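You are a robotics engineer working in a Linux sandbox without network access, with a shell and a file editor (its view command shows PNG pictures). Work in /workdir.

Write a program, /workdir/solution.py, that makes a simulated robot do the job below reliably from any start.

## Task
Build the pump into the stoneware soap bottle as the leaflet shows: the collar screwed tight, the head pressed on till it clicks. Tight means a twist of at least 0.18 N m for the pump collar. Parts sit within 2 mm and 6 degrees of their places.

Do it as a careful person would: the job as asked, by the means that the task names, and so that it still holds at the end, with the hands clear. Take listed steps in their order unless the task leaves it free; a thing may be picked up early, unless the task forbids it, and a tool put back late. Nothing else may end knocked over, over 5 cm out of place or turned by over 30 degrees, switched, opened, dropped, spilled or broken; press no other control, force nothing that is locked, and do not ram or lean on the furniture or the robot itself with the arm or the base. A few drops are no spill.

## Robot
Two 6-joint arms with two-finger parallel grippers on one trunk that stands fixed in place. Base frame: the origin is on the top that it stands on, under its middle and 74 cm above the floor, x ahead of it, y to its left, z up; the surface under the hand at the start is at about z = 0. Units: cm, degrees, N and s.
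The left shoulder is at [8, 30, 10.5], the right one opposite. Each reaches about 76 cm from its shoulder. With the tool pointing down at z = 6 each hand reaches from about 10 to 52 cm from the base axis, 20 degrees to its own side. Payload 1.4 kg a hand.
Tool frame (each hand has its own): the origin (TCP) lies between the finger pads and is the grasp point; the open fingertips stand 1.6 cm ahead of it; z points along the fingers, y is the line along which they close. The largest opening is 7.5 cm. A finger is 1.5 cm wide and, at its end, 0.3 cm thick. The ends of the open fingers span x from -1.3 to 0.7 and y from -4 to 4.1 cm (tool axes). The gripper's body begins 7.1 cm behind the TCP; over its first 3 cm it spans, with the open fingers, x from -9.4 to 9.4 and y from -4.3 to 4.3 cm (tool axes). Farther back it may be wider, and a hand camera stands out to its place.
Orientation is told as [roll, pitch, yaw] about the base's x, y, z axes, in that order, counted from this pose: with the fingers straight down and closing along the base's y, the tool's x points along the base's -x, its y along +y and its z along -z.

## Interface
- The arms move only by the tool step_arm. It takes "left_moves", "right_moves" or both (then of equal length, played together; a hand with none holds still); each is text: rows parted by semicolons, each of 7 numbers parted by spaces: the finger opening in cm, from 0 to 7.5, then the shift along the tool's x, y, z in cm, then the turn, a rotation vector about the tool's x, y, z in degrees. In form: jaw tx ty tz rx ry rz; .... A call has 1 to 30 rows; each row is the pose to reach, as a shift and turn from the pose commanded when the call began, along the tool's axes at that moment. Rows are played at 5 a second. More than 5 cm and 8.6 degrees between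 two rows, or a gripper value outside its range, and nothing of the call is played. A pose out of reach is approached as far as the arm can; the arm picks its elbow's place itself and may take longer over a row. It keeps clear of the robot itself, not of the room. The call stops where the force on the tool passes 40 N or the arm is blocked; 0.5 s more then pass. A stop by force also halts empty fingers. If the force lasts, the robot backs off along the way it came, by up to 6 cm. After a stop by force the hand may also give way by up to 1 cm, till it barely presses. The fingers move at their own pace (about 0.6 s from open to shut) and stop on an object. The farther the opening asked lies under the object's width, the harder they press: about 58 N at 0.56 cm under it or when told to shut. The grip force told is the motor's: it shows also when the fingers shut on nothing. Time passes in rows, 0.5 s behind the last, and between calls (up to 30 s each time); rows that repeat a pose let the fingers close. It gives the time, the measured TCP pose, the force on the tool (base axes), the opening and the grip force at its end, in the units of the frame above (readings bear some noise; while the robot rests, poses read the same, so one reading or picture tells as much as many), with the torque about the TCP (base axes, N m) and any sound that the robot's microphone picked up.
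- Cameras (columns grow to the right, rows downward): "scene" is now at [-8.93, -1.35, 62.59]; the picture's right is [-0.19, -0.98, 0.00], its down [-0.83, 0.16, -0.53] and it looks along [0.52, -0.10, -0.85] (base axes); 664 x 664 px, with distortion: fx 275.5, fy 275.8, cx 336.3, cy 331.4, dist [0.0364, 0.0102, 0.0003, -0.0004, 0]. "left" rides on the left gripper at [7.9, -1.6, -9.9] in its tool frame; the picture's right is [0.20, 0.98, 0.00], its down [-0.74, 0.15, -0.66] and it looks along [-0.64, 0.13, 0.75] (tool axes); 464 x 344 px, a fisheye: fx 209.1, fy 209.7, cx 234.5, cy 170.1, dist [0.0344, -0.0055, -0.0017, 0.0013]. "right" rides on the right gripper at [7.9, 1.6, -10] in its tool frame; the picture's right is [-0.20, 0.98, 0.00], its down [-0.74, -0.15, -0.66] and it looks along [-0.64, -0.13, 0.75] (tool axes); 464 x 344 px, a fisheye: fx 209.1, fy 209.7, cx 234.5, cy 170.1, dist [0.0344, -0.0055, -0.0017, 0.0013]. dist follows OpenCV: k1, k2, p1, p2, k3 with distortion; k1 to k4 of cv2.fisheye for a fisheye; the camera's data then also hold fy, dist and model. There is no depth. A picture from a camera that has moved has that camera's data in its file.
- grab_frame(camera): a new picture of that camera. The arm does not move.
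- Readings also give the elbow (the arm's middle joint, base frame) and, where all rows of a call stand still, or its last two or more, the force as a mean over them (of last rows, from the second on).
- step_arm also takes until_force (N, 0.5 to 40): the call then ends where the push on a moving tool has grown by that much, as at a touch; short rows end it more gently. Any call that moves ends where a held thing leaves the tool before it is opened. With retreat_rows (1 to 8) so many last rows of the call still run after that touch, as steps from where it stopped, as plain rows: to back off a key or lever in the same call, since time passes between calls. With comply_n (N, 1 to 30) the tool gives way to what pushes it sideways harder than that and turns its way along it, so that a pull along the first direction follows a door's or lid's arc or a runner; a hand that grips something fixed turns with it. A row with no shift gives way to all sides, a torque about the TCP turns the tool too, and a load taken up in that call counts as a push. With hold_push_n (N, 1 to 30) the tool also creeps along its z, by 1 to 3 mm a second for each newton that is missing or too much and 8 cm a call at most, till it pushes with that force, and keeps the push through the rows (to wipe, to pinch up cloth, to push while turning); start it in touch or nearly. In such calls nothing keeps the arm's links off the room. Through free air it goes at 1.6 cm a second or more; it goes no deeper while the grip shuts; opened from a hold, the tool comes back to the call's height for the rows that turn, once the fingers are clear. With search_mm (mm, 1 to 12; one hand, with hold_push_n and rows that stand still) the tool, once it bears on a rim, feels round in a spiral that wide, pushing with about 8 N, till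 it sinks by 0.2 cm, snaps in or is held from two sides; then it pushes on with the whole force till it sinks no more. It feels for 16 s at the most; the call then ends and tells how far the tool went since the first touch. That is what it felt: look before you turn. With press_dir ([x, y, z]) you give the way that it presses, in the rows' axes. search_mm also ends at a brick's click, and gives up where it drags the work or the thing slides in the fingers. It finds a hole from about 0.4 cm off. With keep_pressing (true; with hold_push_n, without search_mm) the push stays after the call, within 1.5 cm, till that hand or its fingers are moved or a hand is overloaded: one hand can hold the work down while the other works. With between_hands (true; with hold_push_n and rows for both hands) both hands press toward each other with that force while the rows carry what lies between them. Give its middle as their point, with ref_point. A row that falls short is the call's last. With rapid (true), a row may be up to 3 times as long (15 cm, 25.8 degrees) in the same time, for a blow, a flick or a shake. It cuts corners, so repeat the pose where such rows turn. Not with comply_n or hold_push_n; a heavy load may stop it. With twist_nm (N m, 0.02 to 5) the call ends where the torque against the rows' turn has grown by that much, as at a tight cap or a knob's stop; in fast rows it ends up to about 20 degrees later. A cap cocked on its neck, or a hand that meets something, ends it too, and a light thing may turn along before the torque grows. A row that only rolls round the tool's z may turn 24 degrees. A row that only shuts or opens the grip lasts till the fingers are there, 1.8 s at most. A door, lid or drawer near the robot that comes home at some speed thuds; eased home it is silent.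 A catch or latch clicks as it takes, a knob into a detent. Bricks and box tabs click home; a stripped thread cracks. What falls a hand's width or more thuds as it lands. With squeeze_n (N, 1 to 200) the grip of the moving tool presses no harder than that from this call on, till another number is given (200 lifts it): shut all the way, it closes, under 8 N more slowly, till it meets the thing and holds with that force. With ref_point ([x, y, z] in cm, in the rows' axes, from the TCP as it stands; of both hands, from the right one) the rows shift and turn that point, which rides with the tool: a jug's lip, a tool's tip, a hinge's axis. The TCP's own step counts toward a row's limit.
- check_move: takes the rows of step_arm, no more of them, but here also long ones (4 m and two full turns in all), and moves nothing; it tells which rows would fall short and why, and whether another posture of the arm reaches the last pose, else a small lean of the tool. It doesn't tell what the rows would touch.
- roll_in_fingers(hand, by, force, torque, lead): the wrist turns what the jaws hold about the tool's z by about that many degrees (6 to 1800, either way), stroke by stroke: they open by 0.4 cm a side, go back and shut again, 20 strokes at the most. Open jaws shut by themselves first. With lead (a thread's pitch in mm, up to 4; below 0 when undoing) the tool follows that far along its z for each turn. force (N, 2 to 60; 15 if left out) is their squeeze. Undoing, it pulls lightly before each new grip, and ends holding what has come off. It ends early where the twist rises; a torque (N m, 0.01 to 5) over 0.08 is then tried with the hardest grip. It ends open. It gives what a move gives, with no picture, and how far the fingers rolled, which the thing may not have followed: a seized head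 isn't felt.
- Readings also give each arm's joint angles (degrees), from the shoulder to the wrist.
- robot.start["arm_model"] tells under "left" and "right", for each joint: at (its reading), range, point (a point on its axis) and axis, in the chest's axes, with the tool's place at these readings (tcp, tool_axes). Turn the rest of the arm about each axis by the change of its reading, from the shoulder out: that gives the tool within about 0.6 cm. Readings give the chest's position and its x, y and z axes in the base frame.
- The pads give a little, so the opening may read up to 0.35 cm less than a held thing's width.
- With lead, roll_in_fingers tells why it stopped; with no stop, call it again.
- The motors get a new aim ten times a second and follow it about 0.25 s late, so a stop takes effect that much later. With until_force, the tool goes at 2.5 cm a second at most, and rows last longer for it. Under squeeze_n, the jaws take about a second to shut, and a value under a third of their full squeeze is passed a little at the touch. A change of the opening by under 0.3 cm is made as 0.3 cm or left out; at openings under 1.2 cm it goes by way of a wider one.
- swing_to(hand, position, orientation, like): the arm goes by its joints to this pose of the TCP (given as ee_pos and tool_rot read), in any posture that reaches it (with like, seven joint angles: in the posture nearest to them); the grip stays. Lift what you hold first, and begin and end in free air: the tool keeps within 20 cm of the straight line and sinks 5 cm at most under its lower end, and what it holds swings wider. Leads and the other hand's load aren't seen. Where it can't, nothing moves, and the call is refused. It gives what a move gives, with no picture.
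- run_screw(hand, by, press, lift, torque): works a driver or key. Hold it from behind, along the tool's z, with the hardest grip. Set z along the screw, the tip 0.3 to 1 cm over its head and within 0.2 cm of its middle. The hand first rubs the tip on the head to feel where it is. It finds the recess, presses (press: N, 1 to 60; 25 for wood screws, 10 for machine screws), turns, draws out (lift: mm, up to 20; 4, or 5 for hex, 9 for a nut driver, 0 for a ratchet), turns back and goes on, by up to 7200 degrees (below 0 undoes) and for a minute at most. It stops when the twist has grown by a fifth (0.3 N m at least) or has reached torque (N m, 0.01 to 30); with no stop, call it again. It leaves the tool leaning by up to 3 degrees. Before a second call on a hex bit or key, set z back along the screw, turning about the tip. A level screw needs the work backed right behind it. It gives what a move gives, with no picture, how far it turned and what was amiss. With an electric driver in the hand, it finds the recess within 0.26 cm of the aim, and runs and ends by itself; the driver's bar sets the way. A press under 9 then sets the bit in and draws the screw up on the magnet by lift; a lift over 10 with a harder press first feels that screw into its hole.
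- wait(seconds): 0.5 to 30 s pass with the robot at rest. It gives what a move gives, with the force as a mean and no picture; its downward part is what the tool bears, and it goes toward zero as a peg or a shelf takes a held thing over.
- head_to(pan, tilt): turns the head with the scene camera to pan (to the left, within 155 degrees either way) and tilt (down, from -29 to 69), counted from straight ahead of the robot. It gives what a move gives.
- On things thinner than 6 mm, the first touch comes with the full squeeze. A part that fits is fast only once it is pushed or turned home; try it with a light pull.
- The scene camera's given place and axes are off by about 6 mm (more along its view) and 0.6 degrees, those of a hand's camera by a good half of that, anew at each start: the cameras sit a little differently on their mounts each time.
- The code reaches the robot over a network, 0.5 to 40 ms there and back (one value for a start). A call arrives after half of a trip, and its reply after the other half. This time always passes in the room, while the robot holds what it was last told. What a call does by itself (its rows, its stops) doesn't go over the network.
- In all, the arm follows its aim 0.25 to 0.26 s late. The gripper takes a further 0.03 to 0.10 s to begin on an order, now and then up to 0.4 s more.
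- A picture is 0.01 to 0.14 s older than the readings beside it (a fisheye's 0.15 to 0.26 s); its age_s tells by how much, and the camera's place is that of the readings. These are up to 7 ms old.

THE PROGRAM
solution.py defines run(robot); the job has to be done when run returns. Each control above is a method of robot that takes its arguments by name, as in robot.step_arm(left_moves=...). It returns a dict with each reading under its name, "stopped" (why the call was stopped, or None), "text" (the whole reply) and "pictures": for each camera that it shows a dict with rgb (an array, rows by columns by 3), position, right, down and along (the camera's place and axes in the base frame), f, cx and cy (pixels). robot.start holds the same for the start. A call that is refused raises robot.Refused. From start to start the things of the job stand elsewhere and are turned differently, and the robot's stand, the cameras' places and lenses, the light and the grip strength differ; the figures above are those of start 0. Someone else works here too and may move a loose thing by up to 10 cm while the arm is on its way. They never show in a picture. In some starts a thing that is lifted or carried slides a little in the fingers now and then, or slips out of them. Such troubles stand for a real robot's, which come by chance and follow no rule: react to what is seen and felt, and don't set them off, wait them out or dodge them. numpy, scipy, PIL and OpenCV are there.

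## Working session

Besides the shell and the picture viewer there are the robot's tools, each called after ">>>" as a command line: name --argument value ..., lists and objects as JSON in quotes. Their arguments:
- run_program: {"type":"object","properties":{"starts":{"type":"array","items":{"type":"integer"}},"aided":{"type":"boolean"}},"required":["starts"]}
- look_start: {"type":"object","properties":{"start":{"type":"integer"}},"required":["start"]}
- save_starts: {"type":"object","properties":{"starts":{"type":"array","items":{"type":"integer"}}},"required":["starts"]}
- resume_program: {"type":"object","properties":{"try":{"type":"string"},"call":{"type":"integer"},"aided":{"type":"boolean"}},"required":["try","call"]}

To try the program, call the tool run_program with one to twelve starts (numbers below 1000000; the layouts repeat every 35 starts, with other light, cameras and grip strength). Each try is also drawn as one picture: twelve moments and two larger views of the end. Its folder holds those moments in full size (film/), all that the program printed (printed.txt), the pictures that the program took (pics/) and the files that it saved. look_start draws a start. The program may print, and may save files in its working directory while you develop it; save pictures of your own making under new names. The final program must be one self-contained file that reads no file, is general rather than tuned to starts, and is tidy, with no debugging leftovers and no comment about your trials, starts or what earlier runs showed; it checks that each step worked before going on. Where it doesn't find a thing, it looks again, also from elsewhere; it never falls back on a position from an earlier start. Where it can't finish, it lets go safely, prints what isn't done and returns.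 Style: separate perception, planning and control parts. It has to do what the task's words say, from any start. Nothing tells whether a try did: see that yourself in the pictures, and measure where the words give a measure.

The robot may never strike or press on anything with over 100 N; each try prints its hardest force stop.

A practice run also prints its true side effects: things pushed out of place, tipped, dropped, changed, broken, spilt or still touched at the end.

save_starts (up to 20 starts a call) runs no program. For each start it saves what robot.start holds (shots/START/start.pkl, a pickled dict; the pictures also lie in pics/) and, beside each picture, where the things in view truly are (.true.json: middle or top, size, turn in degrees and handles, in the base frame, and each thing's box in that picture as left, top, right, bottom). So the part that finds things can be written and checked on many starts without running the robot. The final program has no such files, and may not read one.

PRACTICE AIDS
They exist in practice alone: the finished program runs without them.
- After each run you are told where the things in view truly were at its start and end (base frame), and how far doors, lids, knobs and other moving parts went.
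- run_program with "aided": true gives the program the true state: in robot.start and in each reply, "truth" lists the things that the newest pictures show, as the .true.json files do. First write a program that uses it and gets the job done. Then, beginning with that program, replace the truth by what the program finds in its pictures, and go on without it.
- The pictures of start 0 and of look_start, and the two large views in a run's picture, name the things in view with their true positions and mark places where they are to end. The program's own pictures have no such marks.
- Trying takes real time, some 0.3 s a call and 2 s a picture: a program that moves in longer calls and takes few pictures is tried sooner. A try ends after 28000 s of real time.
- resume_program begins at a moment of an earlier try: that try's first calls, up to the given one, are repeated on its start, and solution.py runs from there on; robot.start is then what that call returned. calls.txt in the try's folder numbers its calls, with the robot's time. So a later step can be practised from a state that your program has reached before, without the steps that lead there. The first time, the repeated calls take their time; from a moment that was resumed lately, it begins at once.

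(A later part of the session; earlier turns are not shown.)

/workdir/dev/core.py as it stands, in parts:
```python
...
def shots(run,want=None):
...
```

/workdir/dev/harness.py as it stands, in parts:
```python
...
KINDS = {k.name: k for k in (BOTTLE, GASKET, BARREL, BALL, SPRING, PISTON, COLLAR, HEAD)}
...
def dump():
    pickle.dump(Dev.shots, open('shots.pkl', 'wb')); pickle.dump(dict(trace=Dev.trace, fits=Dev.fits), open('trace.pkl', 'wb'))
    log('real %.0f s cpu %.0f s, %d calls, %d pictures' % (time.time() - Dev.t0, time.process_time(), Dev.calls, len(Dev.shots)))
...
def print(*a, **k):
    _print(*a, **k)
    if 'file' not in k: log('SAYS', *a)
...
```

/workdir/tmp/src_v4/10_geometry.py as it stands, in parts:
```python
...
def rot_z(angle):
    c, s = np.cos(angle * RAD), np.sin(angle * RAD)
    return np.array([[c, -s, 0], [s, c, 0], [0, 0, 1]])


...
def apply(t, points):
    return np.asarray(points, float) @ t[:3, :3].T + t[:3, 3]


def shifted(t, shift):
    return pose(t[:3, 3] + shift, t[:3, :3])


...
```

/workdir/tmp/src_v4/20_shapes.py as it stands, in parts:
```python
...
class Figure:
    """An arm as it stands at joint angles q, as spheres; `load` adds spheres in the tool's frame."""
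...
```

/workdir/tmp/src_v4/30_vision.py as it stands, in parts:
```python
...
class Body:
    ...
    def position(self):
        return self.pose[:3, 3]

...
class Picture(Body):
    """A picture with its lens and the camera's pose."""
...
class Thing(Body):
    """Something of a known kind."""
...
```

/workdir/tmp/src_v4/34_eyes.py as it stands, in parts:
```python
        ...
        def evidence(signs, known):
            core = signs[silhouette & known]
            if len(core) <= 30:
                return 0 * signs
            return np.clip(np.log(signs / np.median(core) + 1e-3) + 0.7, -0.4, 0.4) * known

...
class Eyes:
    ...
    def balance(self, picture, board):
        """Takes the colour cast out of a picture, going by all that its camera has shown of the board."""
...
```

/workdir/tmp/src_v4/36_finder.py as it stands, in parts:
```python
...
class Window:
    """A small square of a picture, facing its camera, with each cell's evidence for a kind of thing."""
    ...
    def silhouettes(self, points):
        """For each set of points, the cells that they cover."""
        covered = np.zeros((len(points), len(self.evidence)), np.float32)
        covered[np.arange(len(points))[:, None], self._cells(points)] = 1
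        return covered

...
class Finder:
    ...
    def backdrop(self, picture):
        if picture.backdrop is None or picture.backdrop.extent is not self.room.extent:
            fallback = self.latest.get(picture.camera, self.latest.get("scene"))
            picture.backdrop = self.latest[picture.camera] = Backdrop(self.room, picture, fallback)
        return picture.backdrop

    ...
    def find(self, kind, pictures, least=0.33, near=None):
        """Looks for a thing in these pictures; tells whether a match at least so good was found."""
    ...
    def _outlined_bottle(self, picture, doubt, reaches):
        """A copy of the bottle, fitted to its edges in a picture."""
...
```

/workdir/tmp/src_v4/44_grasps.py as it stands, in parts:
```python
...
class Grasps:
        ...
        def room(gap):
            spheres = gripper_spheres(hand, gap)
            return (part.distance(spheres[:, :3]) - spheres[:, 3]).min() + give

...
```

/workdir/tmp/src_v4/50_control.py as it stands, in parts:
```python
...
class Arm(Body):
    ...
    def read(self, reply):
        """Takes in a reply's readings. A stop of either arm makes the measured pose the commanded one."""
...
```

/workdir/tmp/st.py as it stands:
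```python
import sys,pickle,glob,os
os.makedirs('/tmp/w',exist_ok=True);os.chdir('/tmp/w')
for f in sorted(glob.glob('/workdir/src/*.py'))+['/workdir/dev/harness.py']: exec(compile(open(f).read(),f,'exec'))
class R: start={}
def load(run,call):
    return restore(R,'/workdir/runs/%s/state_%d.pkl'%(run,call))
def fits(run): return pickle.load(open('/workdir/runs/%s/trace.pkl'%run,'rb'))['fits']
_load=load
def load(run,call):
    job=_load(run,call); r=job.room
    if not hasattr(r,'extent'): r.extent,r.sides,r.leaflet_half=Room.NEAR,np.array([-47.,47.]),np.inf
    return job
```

```bash
cd /workdir && ls tmp/*.py | tr '\n' ' '; grep -l "shots.pkl" tmp/*.py | xargs ls -t | head -4 | xargs tail -n 22 | cut -c1-220; sed -n 1,118p src/36_finder.py
```

```text
tmp/a1.py tmp/b1.py tmp/b2.py tmp/b3.py tmp/bt.py tmp/c1.py tmp/c2.py tmp/c2lib.py tmp/c3.py tmp/c4.py tmp/carry.py tmp/cb.py tmp/col1.py tmp/d1.py tmp/d2.py tmp/dbg.py tmp/e.py tmp/e1.py tmp/e2.py tmp/e3.py tmp/e4.py tmp/ed.py tmp/f1.py tmp/f2.py tmp/f3.py tmp/f4.py tmp/f5.py tmp/f6.py tmp/final_v1.py tmp/final_v2.py tmp/final_v3.py tmp/final_v4.py tmp/fx1.py tmp/fx2.py tmp/g1.py tmp/g2.py tmp/g3.py tmp/g4.py tmp/gs.py tmp/h1.py tmp/i1.py tmp/i2.py tmp/inside.py tmp/k1.py tmp/k2.py tmp/k3.py tmp/l1.py tmp/m1.py tmp/m2.py tmp/m3.py tmp/m4.py tmp/n1.py tmp/n2.py tmp/o1.py tmp/p1.py tmp/p2.py tmp/p3.py tmp/p4.py tmp/pc.py tmp/pl.py tmp/probe.py tmp/r1.py tmp/s1.py tmp/s10.py tmp/s11.py tmp/s12.py tmp/s13.py tmp/s14.py tmp/s15.py tmp/s2.py tmp/s3.py tmp/s4.py tmp/s5.py tmp/s6.py tmp/s7.py tmp/s8.py tmp/s9.py tmp/solution_dev_025.py tmp/st.py tmp/t1.py tmp/t2.py tmp/t3.py tmp/t4.py tmp/t5.py tmp/t6.py tmp/tr.py tmp/v1.py tmp/v2.py tmp/v3.py tmp/v4.py tmp/v5.py tmp/v6.py tmp/v7.py tmp/v8.py tmp/w1.py tmp/w2.py tmp/w3.py tmp/w4.py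 tmp/w5.py tmp/w6.py tmp/w7.py tmp/w8.py tmp/wb1.py tmp/wb2.py tmp/wb3.py tmp/x2.py ==> tmp/v6.py <==
exec(open('/workdir/tmp/st.py').read())
run=sys.argv[1]; at=np.array(eval(sys.argv[2])); first=int(sys.argv[3]); ims=[]
for i,s in enumerate(pickle.load(open('/workdir/runs/%s/shots.pkl'%run,'rb'))):
    if i<first: continue
    im=cv2.imdecode(s['png'],1); p=Picture(dict(s['data'],rgb=im)); p.pose=s['pose']; u=p.project(at[None])[0]
    if not p.covers(u[None],10)[0] or s['camera']=='scene' and ims: continue
    w=int(np.clip(8*p.focal[0]/np.linalg.norm(at-p.eye),25,110)); im=cv2.copyMakeBorder(im,w,w,w,w,0); u=u.astype(int)
    im=cv2.resize(im[u[1]:u[1]+2*w,u[0]:u[0]+2*w],(240,240),interpolation=cv2.INTER_CUBIC)
    cv2.putText(im,'%d %s %s'%(i,s['camera'],p.eye.round().astype(int)),(2,12),0,0.42,(0,0,255),1); ims.append(im)
ims=ims[:10]; ims+=[0*ims[0]]*(-len(ims)%5)
cv2.imwrite('/workdir/tmp/v.png',np.vstack([np.hstack(ims[i:i+5]) for i in range(0,len(ims),5)]))

==> tmp/t3.py <==
exec(open('/workdir/tmp/st.py').read())
np.set_printoptions(precision=2,suppress=True,linewidth=200)
job=load('058_start3004',37); S=pickle.load(open('/workdir/runs/058_start3004/shots.pkl','rb'))
def pic(i):
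    s=S[i]; p=Picture(dict(s['data'],rgb=cv2.imdecode(s['png'],1)[...,::-1])); p.pose=s['pose']; p.cov=s['cov']; p.camera=s['camera']; p.index=i
    p.screens=[Figure(h,a['base'],a['angles'],a['gap']) for h,a in s['arms'].items()]; p.reading=np.zeros(6); return p
def note(*a):
    if a[0]=='askew': print('  support',a[1])
import time
for ids in ([17],[19],[39],[41],[65],[83],[101],[137],[17,39],[39,41],[65,83],[101,137]):
    t=time.time(); at=job.finder.gasket_at_peg([pic(i) for i in ids])
    print(ids,None if at is None else (at[:3,3]-job.room.peg_seat(GASKET),at[:3,2],round(angle_between(at[:3,2],UP))),'%.1fs'%(time.time()-t))

==> tmp/v3.py <==
import sys,pickle,cv2,numpy as np
ims=[]
for a in sys.argv[1:]:
    run,ids=a.split(':'); S=pickle.load(open('/workdir/runs/%s/shots.pkl'%run,'rb'))
    for i in ids.split(','):
        im=cv2.imdecode(S[int(i)]['png'],1)
        im=cv2.resize(im[90:250,130:340],None,fx=2,fy=2,interpolation=cv2.INTER_CUBIC) if im.shape[0]<400 else cv2.resize(im,(420,320))
        cv2.putText(im,'%s %s'%(run[-3:],i),(2,14),0,0.5,(0,0,255),1); ims.append(im)
ims+=[0*ims[0]]*(-len(ims)%3)
cv2.imwrite('/workdir/tmp/v.png',np.vstack([np.hstack(ims[i:i+3]) for i in range(0,len(ims),3)]))

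==> tmp/bt.py <==
import pickle,numpy as np,sys
for run in sys.argv[1:]:
    S=pickle.load(open('/workdir/runs/%s/shots.pkl'%run,'rb'))
    last=None;out=[]
    for i,s in enumerate(S):
        b=s['truth'].get('stoneware bottle')
        if b and (last is None or np.abs(np.array(b['centre'])-last).max()>0.45): out.append('%d@%d %s T%d'%(i,s['call'],b['centre'],b['tilt'])); last=b['centre']
    print(run,*out[:7],sep=' | ')


# ======================================================================================
# PERCEPTION 4: finding loose things by their colour and silhouette
# ======================================================================================

# A colour is a mean and a deviation of (blueness, greenness, log brightness), counted from the board's.
WHITE = (-0.21, 0.03, 0.08), (0.06, 0.02, 0.35)
GREY = (-0.16, 0.01, -0.3), (0.09, 0.025, 0.5)
BLUE = (0.85, 0.1, -0.8), (0.3, 0.06, 0.4)
BRASS = (-1.0, 0.24, -0.5), (0.35, 0.08, 0.55)
BLACK = (-0.2, 0, -1.6), (0.3, 0.05, 0.45)
BOARD_COLOURS = [((0, 0, 0), (0.035, 0.012, 0.15)), ((0.02, 0, -0.4), (0.06, 0.025, 0.35))]
TABLE_COLOURS = [((0, 0, 0), (0.055, 0.015, 0.13)), ((-0.14, 0.03, -0.4), (0.12, 0.03, 0.3))]
TABLE_TONE = np.array([-0.54, 0.08, 0])
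BRINK_COLOUR = (-0.2, 0.03, -0.2), (0.2, 0.03, 0.4)

# tilts: how the thing may lie; discs: its dark holes and even faces, as (height, radius, facing up or down, is a hole)
Looks = namedtuple("Looks", "colour cell tilts discs", defaults=[()])
LOOKS = {BOTTLE: Looks(WHITE, 0.45, [0]), BARREL: Looks(WHITE, 0.2, [87, 180]),
         COLLAR: Looks(BRASS, 0.18, [0, 25, 90, 180], [(2.93, 0.56, 1, True), (0, 1.5, -1, True)]),
         HEAD: Looks(BRASS, 0.16, [0, 35, 75, 180], [(0, 0.5, -1, True), (2.2, 1.05, 1, False)]),
         PISTON: Looks(BLUE, 0.13, [0, 94, 180]), GASKET: Looks(BLACK, 0.1, [0, 25]),
         BALL: Looks(GREY, 0.1, [0]), SPRING: Looks(GREY, 0.13, [0, 90])}


def tone(rgb):
    red, green, blue = np.moveaxis(np.log(rgb + 8), -1, 0)
    return np.stack([blue - red, green - (red + blue) / 2, (red + green + blue) / 3], -1)


def likelihood(tones, colour):
    mean, deviation = np.array(colour)
    return (1 + (((tones - mean) / deviation) ** 2).sum(-1) / 8) ** -5.5 / deviation.prod()


def skin(kind, spacing):
    """Points just under a thing's surface, about so far apart."""
    axes = [np.arange(low, high, spacing / 2.5) for low, high in zip(kind.shell.min(0) - 0.1, kind.shell.max(0) + 0.1)]
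    points = np.stack(np.meshgrid(*axes), -1).reshape(-1, 3)
    depth = -Thing(kind, np.eye(4)).distance(points)
    points = points[(depth > 0.2 * spacing) & (depth < 0.62 * spacing)]
    return points[np.unique((points / spacing).round(), axis=0, return_index=True)[1]].astype(np.float32)


class Window:
    """A small square of a picture, facing its camera, with each cell's evidence for a kind of thing."""

    def __init__(self, backdrop, kind, middle):
        picture = backdrop.picture
        self.picture, self.eye, self.cell, self.discs = picture, picture.eye, LOOKS[kind].cell, LOOKS[kind].discs
        self.distance = np.linalg.norm(middle - picture.eye)
        self.axes = rot_between(UP, middle - picture.eye)
        self.half = int((1.3 * kind.radius + 1.7) / self.cell)
        steps = np.arange(-self.half, self.half + 1) * self.cell
        points = middle + steps[:, None, None] * self.axes[:, 0] + steps[:, None] * self.axes[:, 1]
        self.evidence = backdrop.evidence(points.reshape(-1, 3), kind)
        self.sharpness = min(1.0, picture.focal[0] / self.distance / 10)
        self.weight = self.sharpness * self.cell ** 2

    def _cells(self, points):
        local = (points - self.eye.astype(np.float32)) @ self.axes.astype(np.float32)
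        cells = local[..., :2] * (self.distance / self.cell / local[..., 2:]) + (self.half + 0.5)
        return np.clip(cells, 0, 2 * self.half).astype(int) @ [2 * self.half + 1, 1]

    def silhouettes(self, points):
        """For each set of points, the cells that they cover."""
        covered = np.zeros((len(points), len(self.evidence)), np.float32)
        covered[np.arange(len(points))[:, None], self._cells(points)] = 1
        return covered

    def _brightness(self, points):
        return tone(self.picture.sample(self.picture.project(points)))[..., 2]

    def scores(self, points, origins, turns):
        """For each way to lie, how well it has its colour in its silhouette and its discs in their places."""
        scores = self.silhouettes(points) @ self.evidence * self.weight
        spokes = CIRCLE[::2] @ turns.transpose(0, 2, 1)
        for height, radius, side, hole in self.discs:
            middles = (origins + height * turns[:, :, 2])[:, None]
            core, inner, rim = (self._brightness(middles + r * spokes)
                                for r in (0.3 * radius, 0.7 * radius, radius + 0.2))
            evidence = self.evidence[self._cells(middles + (radius + 0.2) * hole * spokes)]
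            if hole:
                shown = soft(rim - inner - 0.3, 0.25) * (evidence > 0)
            else:
                even = soft(0.06 - np.abs(inner + np.roll(inner, 6, 1) - core - np.roll(core, 6, 1)), 0.03)
                shown = even * soft(np.abs(rim - inner) - 0.08, 0.08) * soft(0.12 - np.abs(inner - core), 0.05)
            facing = side * (unit(self.eye - middles[:, 0]) * turns[:, :, 2]).sum(1)
            worth = 3 * self.sharpness ** 2 * np.clip(4 * facing - 0.8, 0, 1)
            scores += worth * ((shown - 0.35) * (evidence != 0)).mean(1)
        return scores

    def overlap(self, points):
        """How much of one silhouette has the colour, and how much differs, in it and round it."""
        inside = self.silhouettes(points[None])[0]
        size = 2 * int(0.7 / self.cell) + 1
        round_it = cv2.dilate(inside.reshape(2 * self.half + 1, -1), np.ones((size, size))).ravel() - inside
        found, missing = np.maximum(self.evidence, 0), np.maximum(-self.evidence, 0)
        return self.weight * np.array([inside @ found, inside @ missing + round_it @ found, inside.sum()])


def standing_out(tones):
    """How much each cell of a map differs from the median of those round it."""
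    levels = np.clip(128 + 80 * (tones - np.median(tones, (0, 1))), 0, 255).astype(np.uint8)
    return np.linalg.norm(levels.astype(np.float32) - cv2.medianBlur(levels, 21), axis=-1) / 80


def local_median(values, mask, width):
    """The median of the masked values round each cell of a map; where there are none, the median of all."""
    levels = np.linspace(*np.percentile(values[mask], [0.5, 99.5]), 17)
    step = levels[1] - levels[0] + 1e-6
    above = np.clip((values[..., None] - levels) / step + 0.5, 0, 1).astype(np.float32) - 0.5
    votes = cv2.GaussianBlur(above * mask[..., None], (0, 0), width) + 0.03 * above[mask].mean(0)
    crossing = np.clip(votes[..., :-1] / (votes[..., :-1] - votes[..., 1:] + 1e-9), 0, 1)
    return levels[0] + step * crossing.sum(-1)
```

```bash
cd /workdir && sed -n 1,254p src/30_vision.py; nproc
```

```text
# ======================================================================================
# PERCEPTION 1: pictures, and fitting known shapes to their edges
# ======================================================================================


def spread(shift, turn):
    """Covariance of a pose with these deviations in cm and degrees."""
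    return np.diag(np.r_[np.ones(3) * shift, np.ones(3) * turn] ** 2)


class Body:
    """Something with a pose. It may ride on a carrier: `seat` is then its pose on that, and
    `cov` says how well the seat is known."""

    carrier = None

    @property
    def pose(self):
        return self.seat if self.carrier is None else self.carrier.pose @ self.seat

    @pose.setter
    def pose(self, at):
        self.seat = at if self.carrier is None else inverse(self.carrier.pose) @ at

    @property
    def position(self):
        return self.pose[:3, 3]

    def ride(self, carrier):
        at, self.carrier = self.pose, carrier
        self.pose = at

    def carriers(self):
        return [self] if self.carrier is None else [self, *self.carrier.carriers()]


class Picture(Body):
    """A picture with its lens and the camera's pose."""

    def __init__(self, data):
        self.rgb = np.ascontiguousarray(data["rgb"], np.float32)
        self.focal = np.array([data["f"], data["fy"]])
        self.centre = np.array([data["cx"], data["cy"]])
        self.dist = data["dist"]
        self.fisheye = data["model"] == "fisheye"
        u, _, vt = np.linalg.svd(np.column_stack([data["right"], data["down"], data["along"]]))
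        self.pose = pose(data["position"], u @ vt)
        self.cov = spread(0.8, 0.8)
        self.camera = self.reading = self.backdrop = None
        self.screens, self.bottles = [], []  # the arms and the bottle as they stood for it

    @property
    def eye(self):
        return self.pose[:3, 3]

    def _lens(self, p):
        k = self.dist
        if self.fisheye:
            r = np.hypot(p[..., 0], p[..., 1]) + 1e-9
            t = np.arctan2(r, p[..., 2])
            return p[..., :2] * (t * np.polyval([k[3], k[2], k[1], k[0], 1], t * t) / r)[..., None]
        x, y = np.moveaxis(p[..., :2] / np.maximum(p[..., 2:], 1e-3), -1, 0)
        r2 = x * x + y * y
        gain = np.polyval([k[4], k[1], k[0], 1], r2)
        return np.stack([x * gain + 2 * k[2] * x * y + k[3] * (r2 + 2 * x * x),
                         y * gain + 2 * k[3] * x * y + k[2] * (r2 + 2 * y * y)], -1)

    def project(self, points):
        return self._lens((points - self.eye) @ self.pose[:3, :3]) * self.focal + self.centre

    def covers(self, pixels, border=3):
        inside = ((pixels > border) & (pixels < np.array(self.rgb.shape[1::-1]) - 1 - border)).all(-1)
        if self.fisheye:
            inside &= np.linalg.norm(pixels - self.centre, axis=-1) < 231 - border
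        return inside

    def sees(self, points, margin=0.0):
        """Which points are in the picture and not behind the robot's arms, nor within margin (radians) of them."""
        seen = self.covers(self.project(points))
        for screen in self.screens:
            seen[seen] = ~screen.hides(self.eye, points[seen], margin)
        return seen

    def sample(self, pixels, image=None):
        image = self.rgb if image is None else image
        flat = np.clip(pixels, -9, 9999).reshape(-1, 2).astype(np.float32)
        rows = np.resize(flat, (len(flat) // 1024 + 1, 1024, 2)) if len(flat) else np.zeros((1, 1, 2), np.float32)
        values = cv2.remap(image, rows, None, cv2.INTER_LINEAR, borderMode=cv2.BORDER_REPLICATE)
        return values.reshape(-1, *image.shape[2:])[:len(flat)].reshape(pixels.shape[:-1] + image.shape[2:])

    def across(self, points, normals, offsets):
        """Colours along the normals of an outline, at these offsets in pixels: on three lines side by side."""
        start = self.project(points)
        size = np.linalg.norm(points - self.eye, axis=1, keepdims=True) / self.focal[0]
        out = self.project(points + normals * size) - start
        line = start[:, None] + offsets[:, None] * out[:, None]
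        side = unit(out[:, None, ::-1] * [1, -1])
        return np.array([self.sample(line + k * side) for k in (-1, 0, 1)])


class Thing(Body):
    """Something of a known kind."""

    def __init__(self, kind, at, cov=None):
        self.kind, self.pose = kind, np.array(at, float)
        self.cov = spread(0.5, 10) if cov is None else cov
        self.points = self.support = 0

    @property
    def axis(self):
        return self.pose[:3, 2]

    def distance(self, points):
        local = apply(inverse(self.pose), points)
        return np.min([solid.distance(local) for solid in self.kind.solids], axis=0)

    def hides(self, eye, points, swell=-0.025):
        """Which points lie behind this thing, grown by swell, as seen from eye."""
        rays = unit(eye - points)
        middle = apply(self.pose, self.kind.middle) - points
        ahead = (middle * rays).sum(-1)
        near = (np.linalg.norm(middle - ahead[..., None] * rays, axis=-1) < self.kind.radius + swell) \
            & (ahead > -self.kind.radius)
        points, rays = points[near], rays[near]
        way = np.maximum(ahead[near] - self.kind.radius, 0.12)
        inside = np.zeros(len(way), bool)
        for _ in range(16):
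            gap = self.distance(points + way[:, None] * rays)
            inside |= gap < swell
            way += np.maximum(gap, 0.1)
        near[near] = inside
        return near

    def outline(self, picture, others=(), spacing=2.0):
        """The visible points of the outline in a picture, and their normals."""
        step = spacing * np.linalg.norm(picture.eye - self.position) / picture.focal[0]
        eye = apply(inverse(self.pose), picture.eye)
        points, normals = map(np.vstack, zip(*[solid.outline(eye, step) for solid in self.kind.solids]))
        points, normals = apply(self.pose, points), normals @ self.pose[:3, :3].T
        probes = points + normals * 0.04
        seen = picture.sees(probes)
        for thing in (self, *others):
            seen[seen] = ~thing.hides(picture.eye, probes[seen])
        return points[seen], normals[seen]


class Edges:
    """The edges that a picture has near a thing's outline, and how clear they are (0 to 1).
    `rates` tells by how many pixels each point of the outline moves out as the bodies move."""

    def __init__(self, thing, picture, reach, bodies=(), screens=()):
        self.thing, self.reach = thing, reach
        self.points, normals = thing.outline(picture, screens)
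        offsets = np.arange(-reach - 2.5, reach + 2.6, 0.5)
        lines = picture.across(self.points, normals, offsets)
        self.colours, self.offsets = lines.mean(0), offsets[5:-5]
        tone = np.sqrt(self.colours + 10)
        slope = np.linalg.norm(tone[:, 2:] - tone[:, :-2], axis=2)
        peak = slope[:, 4:-4]
        self.clear = peak / (peak + thing.kind.contrast) * (peak >= np.maximum(slope[:, 3:-5], slope[:, 5:-3]))
        self.clear *= thing.kind.borders(self.colours[:, 1:-9], self.colours[:, 9:-1])
        slant = np.linalg.norm(np.sqrt(lines[2] + 10) - np.sqrt(lines[0] + 10), axis=2)[:, 5:-5] / 2
        self.clear /= 1 + (slant / (0.4 * peak + 0.08)) ** 4
        scale = picture.focal[0] / np.linalg.norm(self.points - picture.eye, axis=1, keepdims=True)
        moving = thing.carriers()
        self.rates = np.hstack([np.zeros((len(scale), 0))] + [
            np.hstack([normals, np.cross(self.points - body.position, normals) * RAD]) * scale
            * ((body in moving) - (body is picture)) for body in bodies])

    def nearest(self, guess, width):
        """For each point, how far out the best edge near the guess lies, and how clear it is."""
        best = (self.clear * np.exp(-0.4 * ((self.offsets - np.c_[guess]) / width) ** 2)).argmax(1)
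        rows = np.arange(len(best))
        change = np.diff(self.colours[rows[:, None], best[:, None] + np.arange(2, 9)], axis=1)
        weight = np.maximum((change * unit(change[:, 2] + change[:, 3])[:, None]).sum(2), 0) ** 2 + 1e-9
        return self.offsets[best] + weight @ np.arange(-1.25, 1.3, 0.5) / weight.sum(1), self.clear[rows, best]

    def likeliest(self, step, cov):
        """The shift of the whole outline, of those that cov allows round step, that meets most edges."""
        modes, sizes, _ = np.linalg.svd(self.rates @ np.linalg.cholesky(cov), full_matrices=False)
        pixels = np.minimum(sizes / np.sqrt(len(modes)), self.reach / 2)
        modes, pixels = (modes * np.sqrt(len(modes)) * pixels)[:, pixels > 0.2], pixels[pixels > 0.2]
        best, start = np.zeros((1, len(pixels))), self.rates @ step
        random, widest = np.random.default_rng(0), int(np.clip(150 * np.prod(1 + pixels), 200, 8000))
        rounds = (widest, 1.3, 1.4, 40), (60, 1.2, 1.0, 12), (60, 0.5, 0.8, 4), (60, 0.2, 0.7, 1)
        for count, scatter, blur, keep in rounds:
            scatter = scatter if count == widest else np.minimum(scatter / pixels, 0.5)
            tried = np.vstack([best, *(best + scatter * random.normal(size=(count, *best.shape)))])
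            table = np.pad(self.clear, ((0, 0), (6, 6)))
            table = np.max([np.roll(table, k, 1) * np.exp(-(k / blur) ** 2 / 8) for k in range(-5, 6)], axis=0)
            stride = 1 + len(modes) // (120 if count == widest else 300)
            rows = np.arange(0, len(modes), stride)
            cells = ((start[rows] + tried @ modes[rows].T + self.reach) * 2 + 6.5).astype(int)
            score = table[rows, np.clip(cells, 0, table.shape[1] - 1)].sum(1) * stride
            best = tried[np.argsort((tried ** 2).sum(1) - score)[:keep]]
        return start + modes @ best[0]


def weigh(clear, misses, width):
    return 1.5 * clear ** 2 / (1 + (misses / width) ** 2) ** 1.5


def search(outlines, information):
    """Matches outlines as wholes, one after the other, so that each narrows the search for the next."""
    pull, matches = np.zeros(len(information)), []
    for edges in outlines:
        cov = np.linalg.inv(information)
        guess = edges.likeliest(cov @ pull, cov)
        offsets, clear = edges.nearest(guess, 1.2)
        weighted = edges.rates.T * weigh(clear, offsets - guess, 1.0) / 4
        information, pull = information + weighted @ edges.rates, pull + weighted @ offsets
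        matches.append((offsets, clear))
    return matches, np.linalg.solve(information, pull)


def fit(things, pictures, reaches=(6, 3, 2, 2), others=()):
    """Moves things and cameras, each within its covariance, till outlines lie on edges.
    Each thing is told its `support`: the share of its outline that was found."""
    bodies = sorted([*things, *pictures], key=lambda body: len(body.carriers()))
    seats = [body.seat for body in bodies]
    prior = block_diag(*[np.linalg.inv(body.cov + 1e-10 * np.eye(6)) for body in bodies])
    for thing in things:
        thing.points = thing.support = 0
    for reach in reaches:
        outlines = [Edges(thing, picture, reach, bodies,
                          [other for other in (*things, *others) if other is not thing and other.kind.opaque])
                    for thing in things for picture in pictures]
        outlines = [edges for edges in outlines if len(edges.points)]
        if not outlines:
            return
        if reach > 3:
            (matches, step), widths = search(outlines, prior), [1.5, 1.2, 1.0, 1.0]
        else:
            matches, step = [edges.nearest(0, reach) for edges in outlines], np.zeros(len(prior))
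            widths = np.array([1.0, 0.6, 0.4, 0.3, 0.3]) * reach
        offsets, clear = np.hstack(matches)
        rates = np.vstack([edges.rates for edges in outlines])
        away = np.concatenate([difference(body.pose, body.pose @ inverse(body.seat) @ seat)
                               for body, seat in zip(bodies, seats)])
        for width in widths:
            weighted = rates.T * weigh(clear, offsets - rates @ step, width)
            information = weighted @ rates + prior
            step = np.linalg.solve(information, weighted @ offsets - prior @ away)
        for body, twist in zip(bodies, step.reshape(-1, 6)):
            body.pose = moved(body.pose, twist)
    cov = np.linalg.inv(information)
    for i, body in enumerate(bodies):
        body.cov = cov[6 * i:6 * i + 6, 6 * i:6 * i + 6]
    found = (np.abs(offsets - rates @ step) < 0.9) & (clear > 0.3)
    for thing in things:
        own = np.concatenate([np.full(len(edges.points), edges.thing is thing) for edges in outlines])
        thing.points, thing.support = own.sum(), found[own].sum() / (own.sum() + 3)
2
```

```bash
cd /workdir && for r in 035_start118 035_start129 037_start9 038_start1 039_start12 039_start4 042_start244 043_start215 043_start261 043_start296 044_start301 044_start309 057_start3004 063_start3013; do [ -f runs/$r/shots.pkl ] && python3 tmp/bt.py $r | cut -c1-260; done; sed -n 420,614p src/60_work.py
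```

```text
039_start12 | 0@0 [29.0, -8.0, 6.4] T0 | 29@47 [19.6, -9.1, 6.4] T0
039_start4 | 0@0 [37.9, -3.1, 6.4] T0 | 29@48 [39.5, 2.6, 6.4] T0
044_start301 | 0@0 [35.8, -5.2, 6.4] T0 | 29@47 [33.7, -9.6, 6.4] T0
        self.let_go(arm)
        return arm

    def views_of_mouth(self, arm, step):
        """Sets of pictures of a part's seat: as the hands stand, then from other places close by."""
        yield self.pictures(arm)
        self.watcher, earlier = None, []
        for _ in range(2):
            for viewer in (self.other(arm), arm):
                earlier.append(self.look_at(viewer, self.mouth(step) + 1.5 * CIRCLE, (11, 16), (15, 50),
                                            self.things.values(), list(filter(None, earlier))))
            yield list(filter(None, earlier[-2:]))

    def find_at_mouth(self, part, step, pictures, across):
        """Measures a part in its seat, or else stuck askew at the mouth; tells whether it was found."""
        for sink in (0.2, 0.8):
            if self.eyes.measure_built(part, pictures, sink, 0.25 if step.kind is BARREL else 3, across):
                return True
            part.seat = part.home
        entering = shifted(part.pose, UP * (step.rim[0] - step.seat - 0.3 if step.rim else 0.3))
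        at = None if step.kind is BARREL else self.finder.askew(part, entering, self.mouth(step), pictures)
        if at is not None:
            part.pose = at
            part.home = part.seat
        return at is not None

    def look_at_seat(self, arm, step):
        part, across = self.things[step.name], 0.15 if step.kind is GASKET else 0.05
        if not any(self.find_at_mouth(part, step, pictures, across) for pictures in self.views_of_mouth(arm, step)):
            raise Lost(f"the {step.name} is not to be seen in its place")
        off, rise = np.linalg.norm(part.seat[:2, 3]), part.seat[2, 3] - step.seat
        note("seat", step, off, rise, angle_between(part.seat[:3, 2], UP))
        if off > 0.2 + 2.8 * across or rise > 0.2 or angle_between(part.seat[:3, 2], UP) > 6:
            raise Trouble(f"the {step.name} does not sit in its place")

    def look_inside(self, arm, step):
        if "thud" in self.link.sounds:
            self.link.sounds.clear()
            raise Lost(f"the {step.name} was heard to fall")
        for viewer in (arm, self.other(arm), arm):
            picture = self.look_at(viewer, self.mouth(step)[None], (8.5, 14), (85, 90), [self.things["barrel"]])
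            if picture:
                self.eyes.measure(self.eyes.assembly(), [picture])
                lodged = self.finder.lodged_spring(picture) if step.kind is SPRING else None
                if lodged is not None:
                    self.things[step.name].pose = lodged
                    raise Trouble("the spring has lodged in the barrel's mouth")
                if self.finder.is_inside(step.kind, picture):
                    return
            self.park(viewer)
        raise Lost(f"the {step.name} is not to be seen in the barrel")


class Screwer(Fitter):
    """Screws the collar down."""

    LEFT_OVER = 70  # degrees of thread that are left for the hand that tightens
    BEARING = 14  # N on the collar that keep the bottle from turning along
    TWIST = 0.42  # N m, well over what counts as tight, since the readings are rough

    def swivel(self, arm, start, angle, **options):
        """Turns the tool on about the bottle's axis till it is at this angle from start, anticlockwise
        from above. With the collar in its fingers it follows the thread."""
        foot, turn = self.things["bottle"].position, difference(arm.tool, start)[5]
        lead = UP * THREAD_PITCH / 360 * (arm.jaw == 0)
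        return arm.follow([self.posture(arm, shifted(turned(start, rot_z(each), foot), lead * each))
                           for each in np.linspace(turn, angle, int(abs(angle - turn) / 6.5) + 2)[1:]], 3, **options)

    def collar_grip(self, step, plan, turn=0.0):
        return pose(self.things[step.name].position) @ step.pinch.hold(plan.spin - turn, plan.lean)

    def thread_left(self, arm, step):
        """By how many degrees the collar has still to turn, going by its height."""
        collar, pictures = self.things[step.name], self.pictures(arm)
        if not self.eyes.measure_built(collar, pictures, 0.15, 1):
            self.eyes.measure_bottle(pictures[0])
            raise Trouble("the collar is not to be seen on the bottle")
        note("stroke", step, arm, self.height(collar))
        return (self.height(collar) - COLLAR_TIGHT) / THREAD_PITCH * 360

    def grip_collar(self, arm, step, plan):
        tool = self.collar_grip(step, plan)
        if np.abs(difference(tool, arm.tool)).max() > 0.6:
            arm.line(tool)
        arm.settle(tool, PAD, np.diag(1 / np.array([0.1, 0.1, 0.2, 1.5, 1.5, 5])), 5)
        self.shut_on(arm, step.name, step.pinch, 40)
        return arm.tool

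    def swing_back(self, arm, step, plan):
        turn = wrap(heading(self.collar_grip(step, plan)[:3, 1]) - heading(arm.tool[:3, 1]))
        self.swivel(arm, arm.tool, turn)

    def run_down(self, step):
        """Turns the collar nearly home in long strokes, bearing down on it to keep the bottle still."""
        plan = self.grasps.spinning(step)
        if plan is None:
            return
        arm, opening = self.arms[plan.hand], step.pinch.width + 1.2
        self.post(arm, self.things[step.name].position + UP, 2,
                  [shifted(self.collar_grip(step, plan, share * plan.angle), UP * rise)
                   for share, rise in ((0, 4), (0, 0), (0.25, 0), (0.75, 0), (1, 0), (1, 4), (0.5, 0))], self.BEARING)
        arm.fingers(opening, 200)
        self.travel(arm, self.posture(arm, shifted(self.collar_grip(step, plan), UP * 3.5)))
        left = counted = min(self.thread_left(arm, step), (step.seat - COLLAR_TIGHT) / THREAD_PITCH * 360)
        while left > self.LEFT_OVER + 25:
            start, angle = self.grip_collar(arm, step, plan), min(plan.angle, left - self.LEFT_OVER)
            arm.press(PUSH * self.BEARING)
            self.swivel(arm, start, -angle, wrench=PUSH * self.BEARING)
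            arm.relax()
            arm.fingers(opening)
            self.swing_back(arm, step, plan)
            counted -= angle
            left = min(counted, self.thread_left(arm, step))
        arm.line(shifted(arm.tool, UP * 3.5))

    def twist(self, arm):
        """The torque on a hand about the bottle's axis."""
        lever = (arm.position - self.things["bottle"].position) / 100
        return arm.moment[2] + np.cross(lever, arm.force)[2]

    def steady(self, holder, tool):
        """Takes hold of the bottle's body."""
        bottle = self.things["bottle"]
        offset = tool[:3, 3] - bottle.position
        holder.fingers(7.5, 200)
        self.travel(holder, self.posture(holder, backed(tool, 5)))
        for distance in (2.5, 0):
            self.eyes.measure(self.eyes.assembly(), self.pictures(holder))
            tool = pose(bottle.position + offset, tool[:3, :3])
            holder.line(backed(tool, distance))
        holder.settle(tool, PAD, self.GRIP_GAUGE / 1.5)
        self.shut_on(holder, "bottle", BODY_PINCH)
        self.room.steadied = holder

    def unsteady(self):
        holder, self.room.steadied = self.room.steadied, None
        holder.relax()
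        holder.fingers(7.5, 200, 4)
        holder.line(backed(holder.tool, 5))

    def twist_stroke(self, arm, holder, start, longest):
        """Turns the collar step by step, both arms braced for the torque; tells whether it got tight."""
        braced = turn = firm = twist = 0
        for _ in range(2 * longest):
            if turn >= longest:
                break
            turn = -difference(arm.tool, start)[5] + (3 if twist < 0.12 else 1)
            if not self.swivel(arm, start, -turn, wrench=np.eye(6)[5] * -braced, hold=2):
                break
            twist = self.twist(arm)
            note("tighten", turn, twist, self.twist(holder), arm, holder, start)
            firm += min(twist, -self.twist(holder)) > 0.7 * self.TWIST
            if twist >= self.TWIST or firm > 7:
                return True
            if twist > max(0.12, braced):
                holder.press(np.eye(6)[5] * (twist - braced), 1)
                braced = twist
        return False

    def tighten(self, step):
        """Turns the collar tight with one hand while the other holds the bottle."""
        plan, hold = self.grasps.tightening(step) or (None, None)
        if plan is None:
            raise Trouble("the hands can't get at the bottle and the collar together")
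        arm, opening = self.arms[plan.hand], step.pinch.width + 1.2
        holder, self.watcher = self.other(arm), None
        note("tightening", plan, hold)
        self.park(holder)
        arm.fingers(opening, 200)
        self.travel(arm, self.posture(arm, backed(self.collar_grip(step, plan), 4)))
        self.watcher = arm
        self.steady(holder, hold)
        self.watcher = holder
        left, tight = self.thread_left(arm, step), False
        for _ in range(int((max(left, 0) + 200) / plan.angle) + 1):
            tight = self.twist_stroke(arm, holder, self.grip_collar(arm, step, plan), plan.angle)
            for _ in range(2):
                arm.relax()
                holder.relax()
            arm.fingers(opening)
            if tight:
                break
            self.swing_back(arm, step, plan)
            self.thread_left(arm, step)
        arm.line(backed(arm.tool, 4))
        self.unsteady()
        if not tight:
            raise Trouble("the collar does not get tight")
        return arm

    def screw(self, step):
        self.run_down(step)
        arm = self.tighten(step)
        if self.thread_left(arm, step) > 200:
            raise Trouble("the collar has stuck before it is home")
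```

```bash
cd /workdir && cat > tmp/bm.py <<'E'
exec(open('/workdir/tmp/st.py').read())
import time
np.set_printoptions(precision=2,suppress=True,linewidth=200)
def note(*a): pass
def setup(run):
    st=sorted(int(f.split('_')[-1][:-4]) for f in glob.glob('/workdir/runs/%s/state_*.pkl'%run))
    job=load(run,st[0]); S=pickle.load(open('/workdir/runs/%s/shots.pkl'%run,'rb'))
    return job,S
def stage(job,S,i,shift=(0,0,0)):
    s=S[i]; room=job.room
    for n,at in s['things'].items():
        t=room.things.setdefault(n,Thing(KINDS[n],at)); t.carrier=None; t.pose=at
    for n in list(room.things):
        if n not in s['things'] or n in [a['held'] for a in s['arms'].values()]: del room.things[n]
    for n in s['built']:
        if n in room.things: room.things[n].pose=shifted(room.things[n].pose,np.array(shift,float))
    room.built=[n for n in s['built'] if n in room.things]
def pic(job,S,i):
    s=S[i]; p=Picture(dict(s['data'],rgb=cv2.imdecode(s['png'],1)[...,::-1])); p.pose=s['pose']; p.cov=s['cov']; p.camera=s['camera']; p.index=i
    p.screens=[Figure(h,a['base'],a['angles'],a['gap']) for h,a in s['arms'].items()]; p.reading=np.zeros(6)
    p.bottles=[copy.copy(job.room.things['bottle'])]
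    job.eyes.balance(p,job.room.board); return p
E
cat > tmp/bm1.py <<'E'
exec(open('/workdir/tmp/bm.py').read())
rng=np.random.default_rng(1); rows=[]
for run in sys.argv[2:]:
    job,S=setup(run); F=job.finder
    for i,s in enumerate(S):
        if s['tag'] in (None,'survey') or 'bottle' not in s['things']: continue
        if s['tag'] in ('screw','tighten') and i%3: continue
        for moved_ in (0,1):
            sh=rot_z(rng.uniform(0,360))[:,0]*rng.uniform(4,10)*moved_
            stage(job,S,i,sh); p=pic(job,S,i); t0=time.time()
            tr=F._outlined_bottle(p,0.15,(2,2)); t1=time.time()
            w=Window(F.backdrop(p),BOTTLE,job.room.things['bottle'].position+UP*5)
            ins=w.silhouettes(apply(job.room.things['bottle'].pose,F.skins[BOTTLE])[None])[0]
            ev=w.evidence[ins>0]
            rows.append((run,i,s['call'],s['camera'],s['tag'],moved_,tr.support,tr.points,(ev>0.3).mean(),(ev<-0.3).mean(),t1-t0,time.time()-t1))
pickle.dump(rows,open('/workdir/tmp/bm_%s.pkl'%sys.argv[1],'wb'))
E
(timeout 550 python3 tmp/bm1.py a 065_start2016 065_start2017 065_start2018 &  timeout 550 python3 tmp/bm1.py b 065_start2019 065_start2020 065_start2023; wait); cat > tmp/bm2.py <<'E'
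import pickle,numpy as np
R=sum([pickle.load(open('/workdir/tmp/bm_%s.pkl'%k,'rb')) for k in 'ab'],[])
np.set_printoptions(precision=2,suppress=True,linewidth=200)
for cam in ('scene','hand'):
  for m in (0,1):
    A=np.array([r[6:] for r in R if (r[3]=='scene')==(cam=='scene') and r[5]==m])
    print(cam,'moved' if m else 'still',len(A),'support>.6',(A[:,0]>0.6).mean().round(2),'>.5',(A[:,0]>0.5).mean().round(2),'times',A[:,4:].mean(0))
    print('   support pct',np.percentile(A[:,0],[1,5,10,25,50,75,95,99,100]))
    print('   white pct',np.percentile(A[:,2],[1,5,10,25,50,75,95,99,100]))
    print('   bare pct',np.percentile(A[:,3],[1,5,10,25,50,75,95,99,100]))
E
python3 tmp/bm2.py
```

```text
scene still 333 support>.6 0.82 >.5 0.82 times [0.02 0.08]
   support pct [0.   0.   0.   0.75 0.84 0.88 0.91 0.93 0.95]
   white pct [0.   0.   0.   0.26 0.62 0.66 0.87 0.96 0.97]
   bare pct [0.   0.   0.   0.   0.   0.   0.01 0.02 0.03]
scene moved 333 support>.6 0.0 >.5 0.0 times [0.02 0.08]
   support pct [0.   0.   0.   0.   0.04 0.09 0.19 0.24 0.28]
   white pct [0.   0.   0.   0.   0.   0.13 0.32 0.46 0.57]
   bare pct [0.   0.   0.   0.13 0.38 0.56 0.72 0.88 1.  ]
hand still 740 support>.6 0.91 >.5 0.93 times [0.02 0.06]
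   support pct [0.   0.   0.62 0.77 0.86 0.91 0.94 0.96 0.98]
   white pct [0.   0.   0.11 0.4  0.57 0.64 0.84 0.91 0.94]
   bare pct [0.   0.   0.   0.   0.01 0.01 0.03 0.04 0.1 ]
hand moved 740 support>.6 0.0 >.5 0.0 times [0.02 0.06]
   support pct [0.   0.   0.   0.01 0.04 0.09 0.22 0.34 0.56]
   white pct [0.   0.   0.   0.   0.01 0.12 0.38 0.55 0.82]
   bare pct [0.   0.   0.   0.09 0.29 0.47 0.68 0.85 0.95]
```

```bash
cd /workdir && cat > tmp/bm3.py <<'E'
exec(open('/workdir/tmp/bm.py').read())
rng=np.random.default_rng(1); rows=[]
for run in sys.argv[2:]:
    job,S=setup(run); F=job.finder
    for i,s in enumerate(S):
        if s['tag'] in (None,'survey','screw','tighten') or 'bottle' not in s['things'] or s['camera']=='scene': continue
        if any(a['held'] for a in s['arms'].values()) and i%5: continue
        stage(job,S,i); true=job.room.things['bottle'].position.copy(); p=pic(job,S,i); vis=F._outlined_bottle(p,0.15,(2,2))
        sh=rot_z(rng.uniform(0,360))[:,0]*rng.uniform(4,10)
        stage(job,S,i,sh); p=pic(job,S,i); t0=time.time()
        ok=F.find(BOTTLE,[p]); e0=np.linalg.norm((job.room.things['bottle'].position-true)[:2])
        tr=F._outlined_bottle(p,0.7,(14,5,3,2)) if ok else None
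        rows.append((run,i,s['tag'],vis.support,vis.points,ok,e0,tr.support if ok else 0,tr.points if ok else 0,np.linalg.norm((tr.position-true)[:2]) if ok else 99,p.eye[2],time.time()-t0))
pickle.dump(rows,open('/workdir/tmp/bm_%s.pkl'%sys.argv[1],'wb'))
E
(timeout 550 python3 tmp/bm3.py a 065_start2016 065_start2017 065_start2018 065_start2021 &  timeout 550 python3 tmp/bm3.py b 065_start2019 065_start2020 065_start2023 065_start2022; wait); cat > tmp/bm4.py <<'E'
import pickle,numpy as np
R=sum([pickle.load(open('/workdir/tmp/bm_%s.pkl'%k,'rb')) for k in 'ab'],[])
np.set_printoptions(precision=2,suppress=True,linewidth=200)
A=np.array([r[3:] for r in R],float); vis=A[:,0]>0.6
print(len(A),'visible',vis.mean(),'time',A[:,-1].mean())
good=(A[:,4]>0.55)&(A[:,6]<0.7); bad=(A[:,4]>0.45)&(A[:,6]>=0.7)
print('found|visible',good[vis].mean(),'colour found',A[vis,2].mean(),'colour err',np.percentile(A[vis&(A[:,2]>0),3],[50,75,90,95]))
print('bad',bad.sum())
for r,b in zip(R,bad):
    if b: print(r[:3],np.array(r[3:],float))
for lo,hi in ((25,80),(80,150),(150,250),(250,9999)):
    m=vis&(A[:,1]>lo)&(A[:,1]<=hi); print(lo,hi,m.sum(),good[m].mean().round(2))
E
python3 tmp/bm4.py
```

```text
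359 visible 0.8607242339832869 time 0.45836813602606896
found|visible 0.6407766990291263 colour found 0.9061488673139159 colour err [ 0.31  0.88 20.38 24.2 ]
bad 2
('065_start2020', 28, 'gasket') [  0.66 145.     1.     3.36   0.47 136.     3.2   11.88   0.4 ]
('065_start2023', 143, 'collar') [  0.53 112.     1.     0.54   0.57  84.     0.96  13.15   0.35]
25 80 46 0.46
80 150 175 0.62
150 250 87 0.77
250 9999 1 1.0
```

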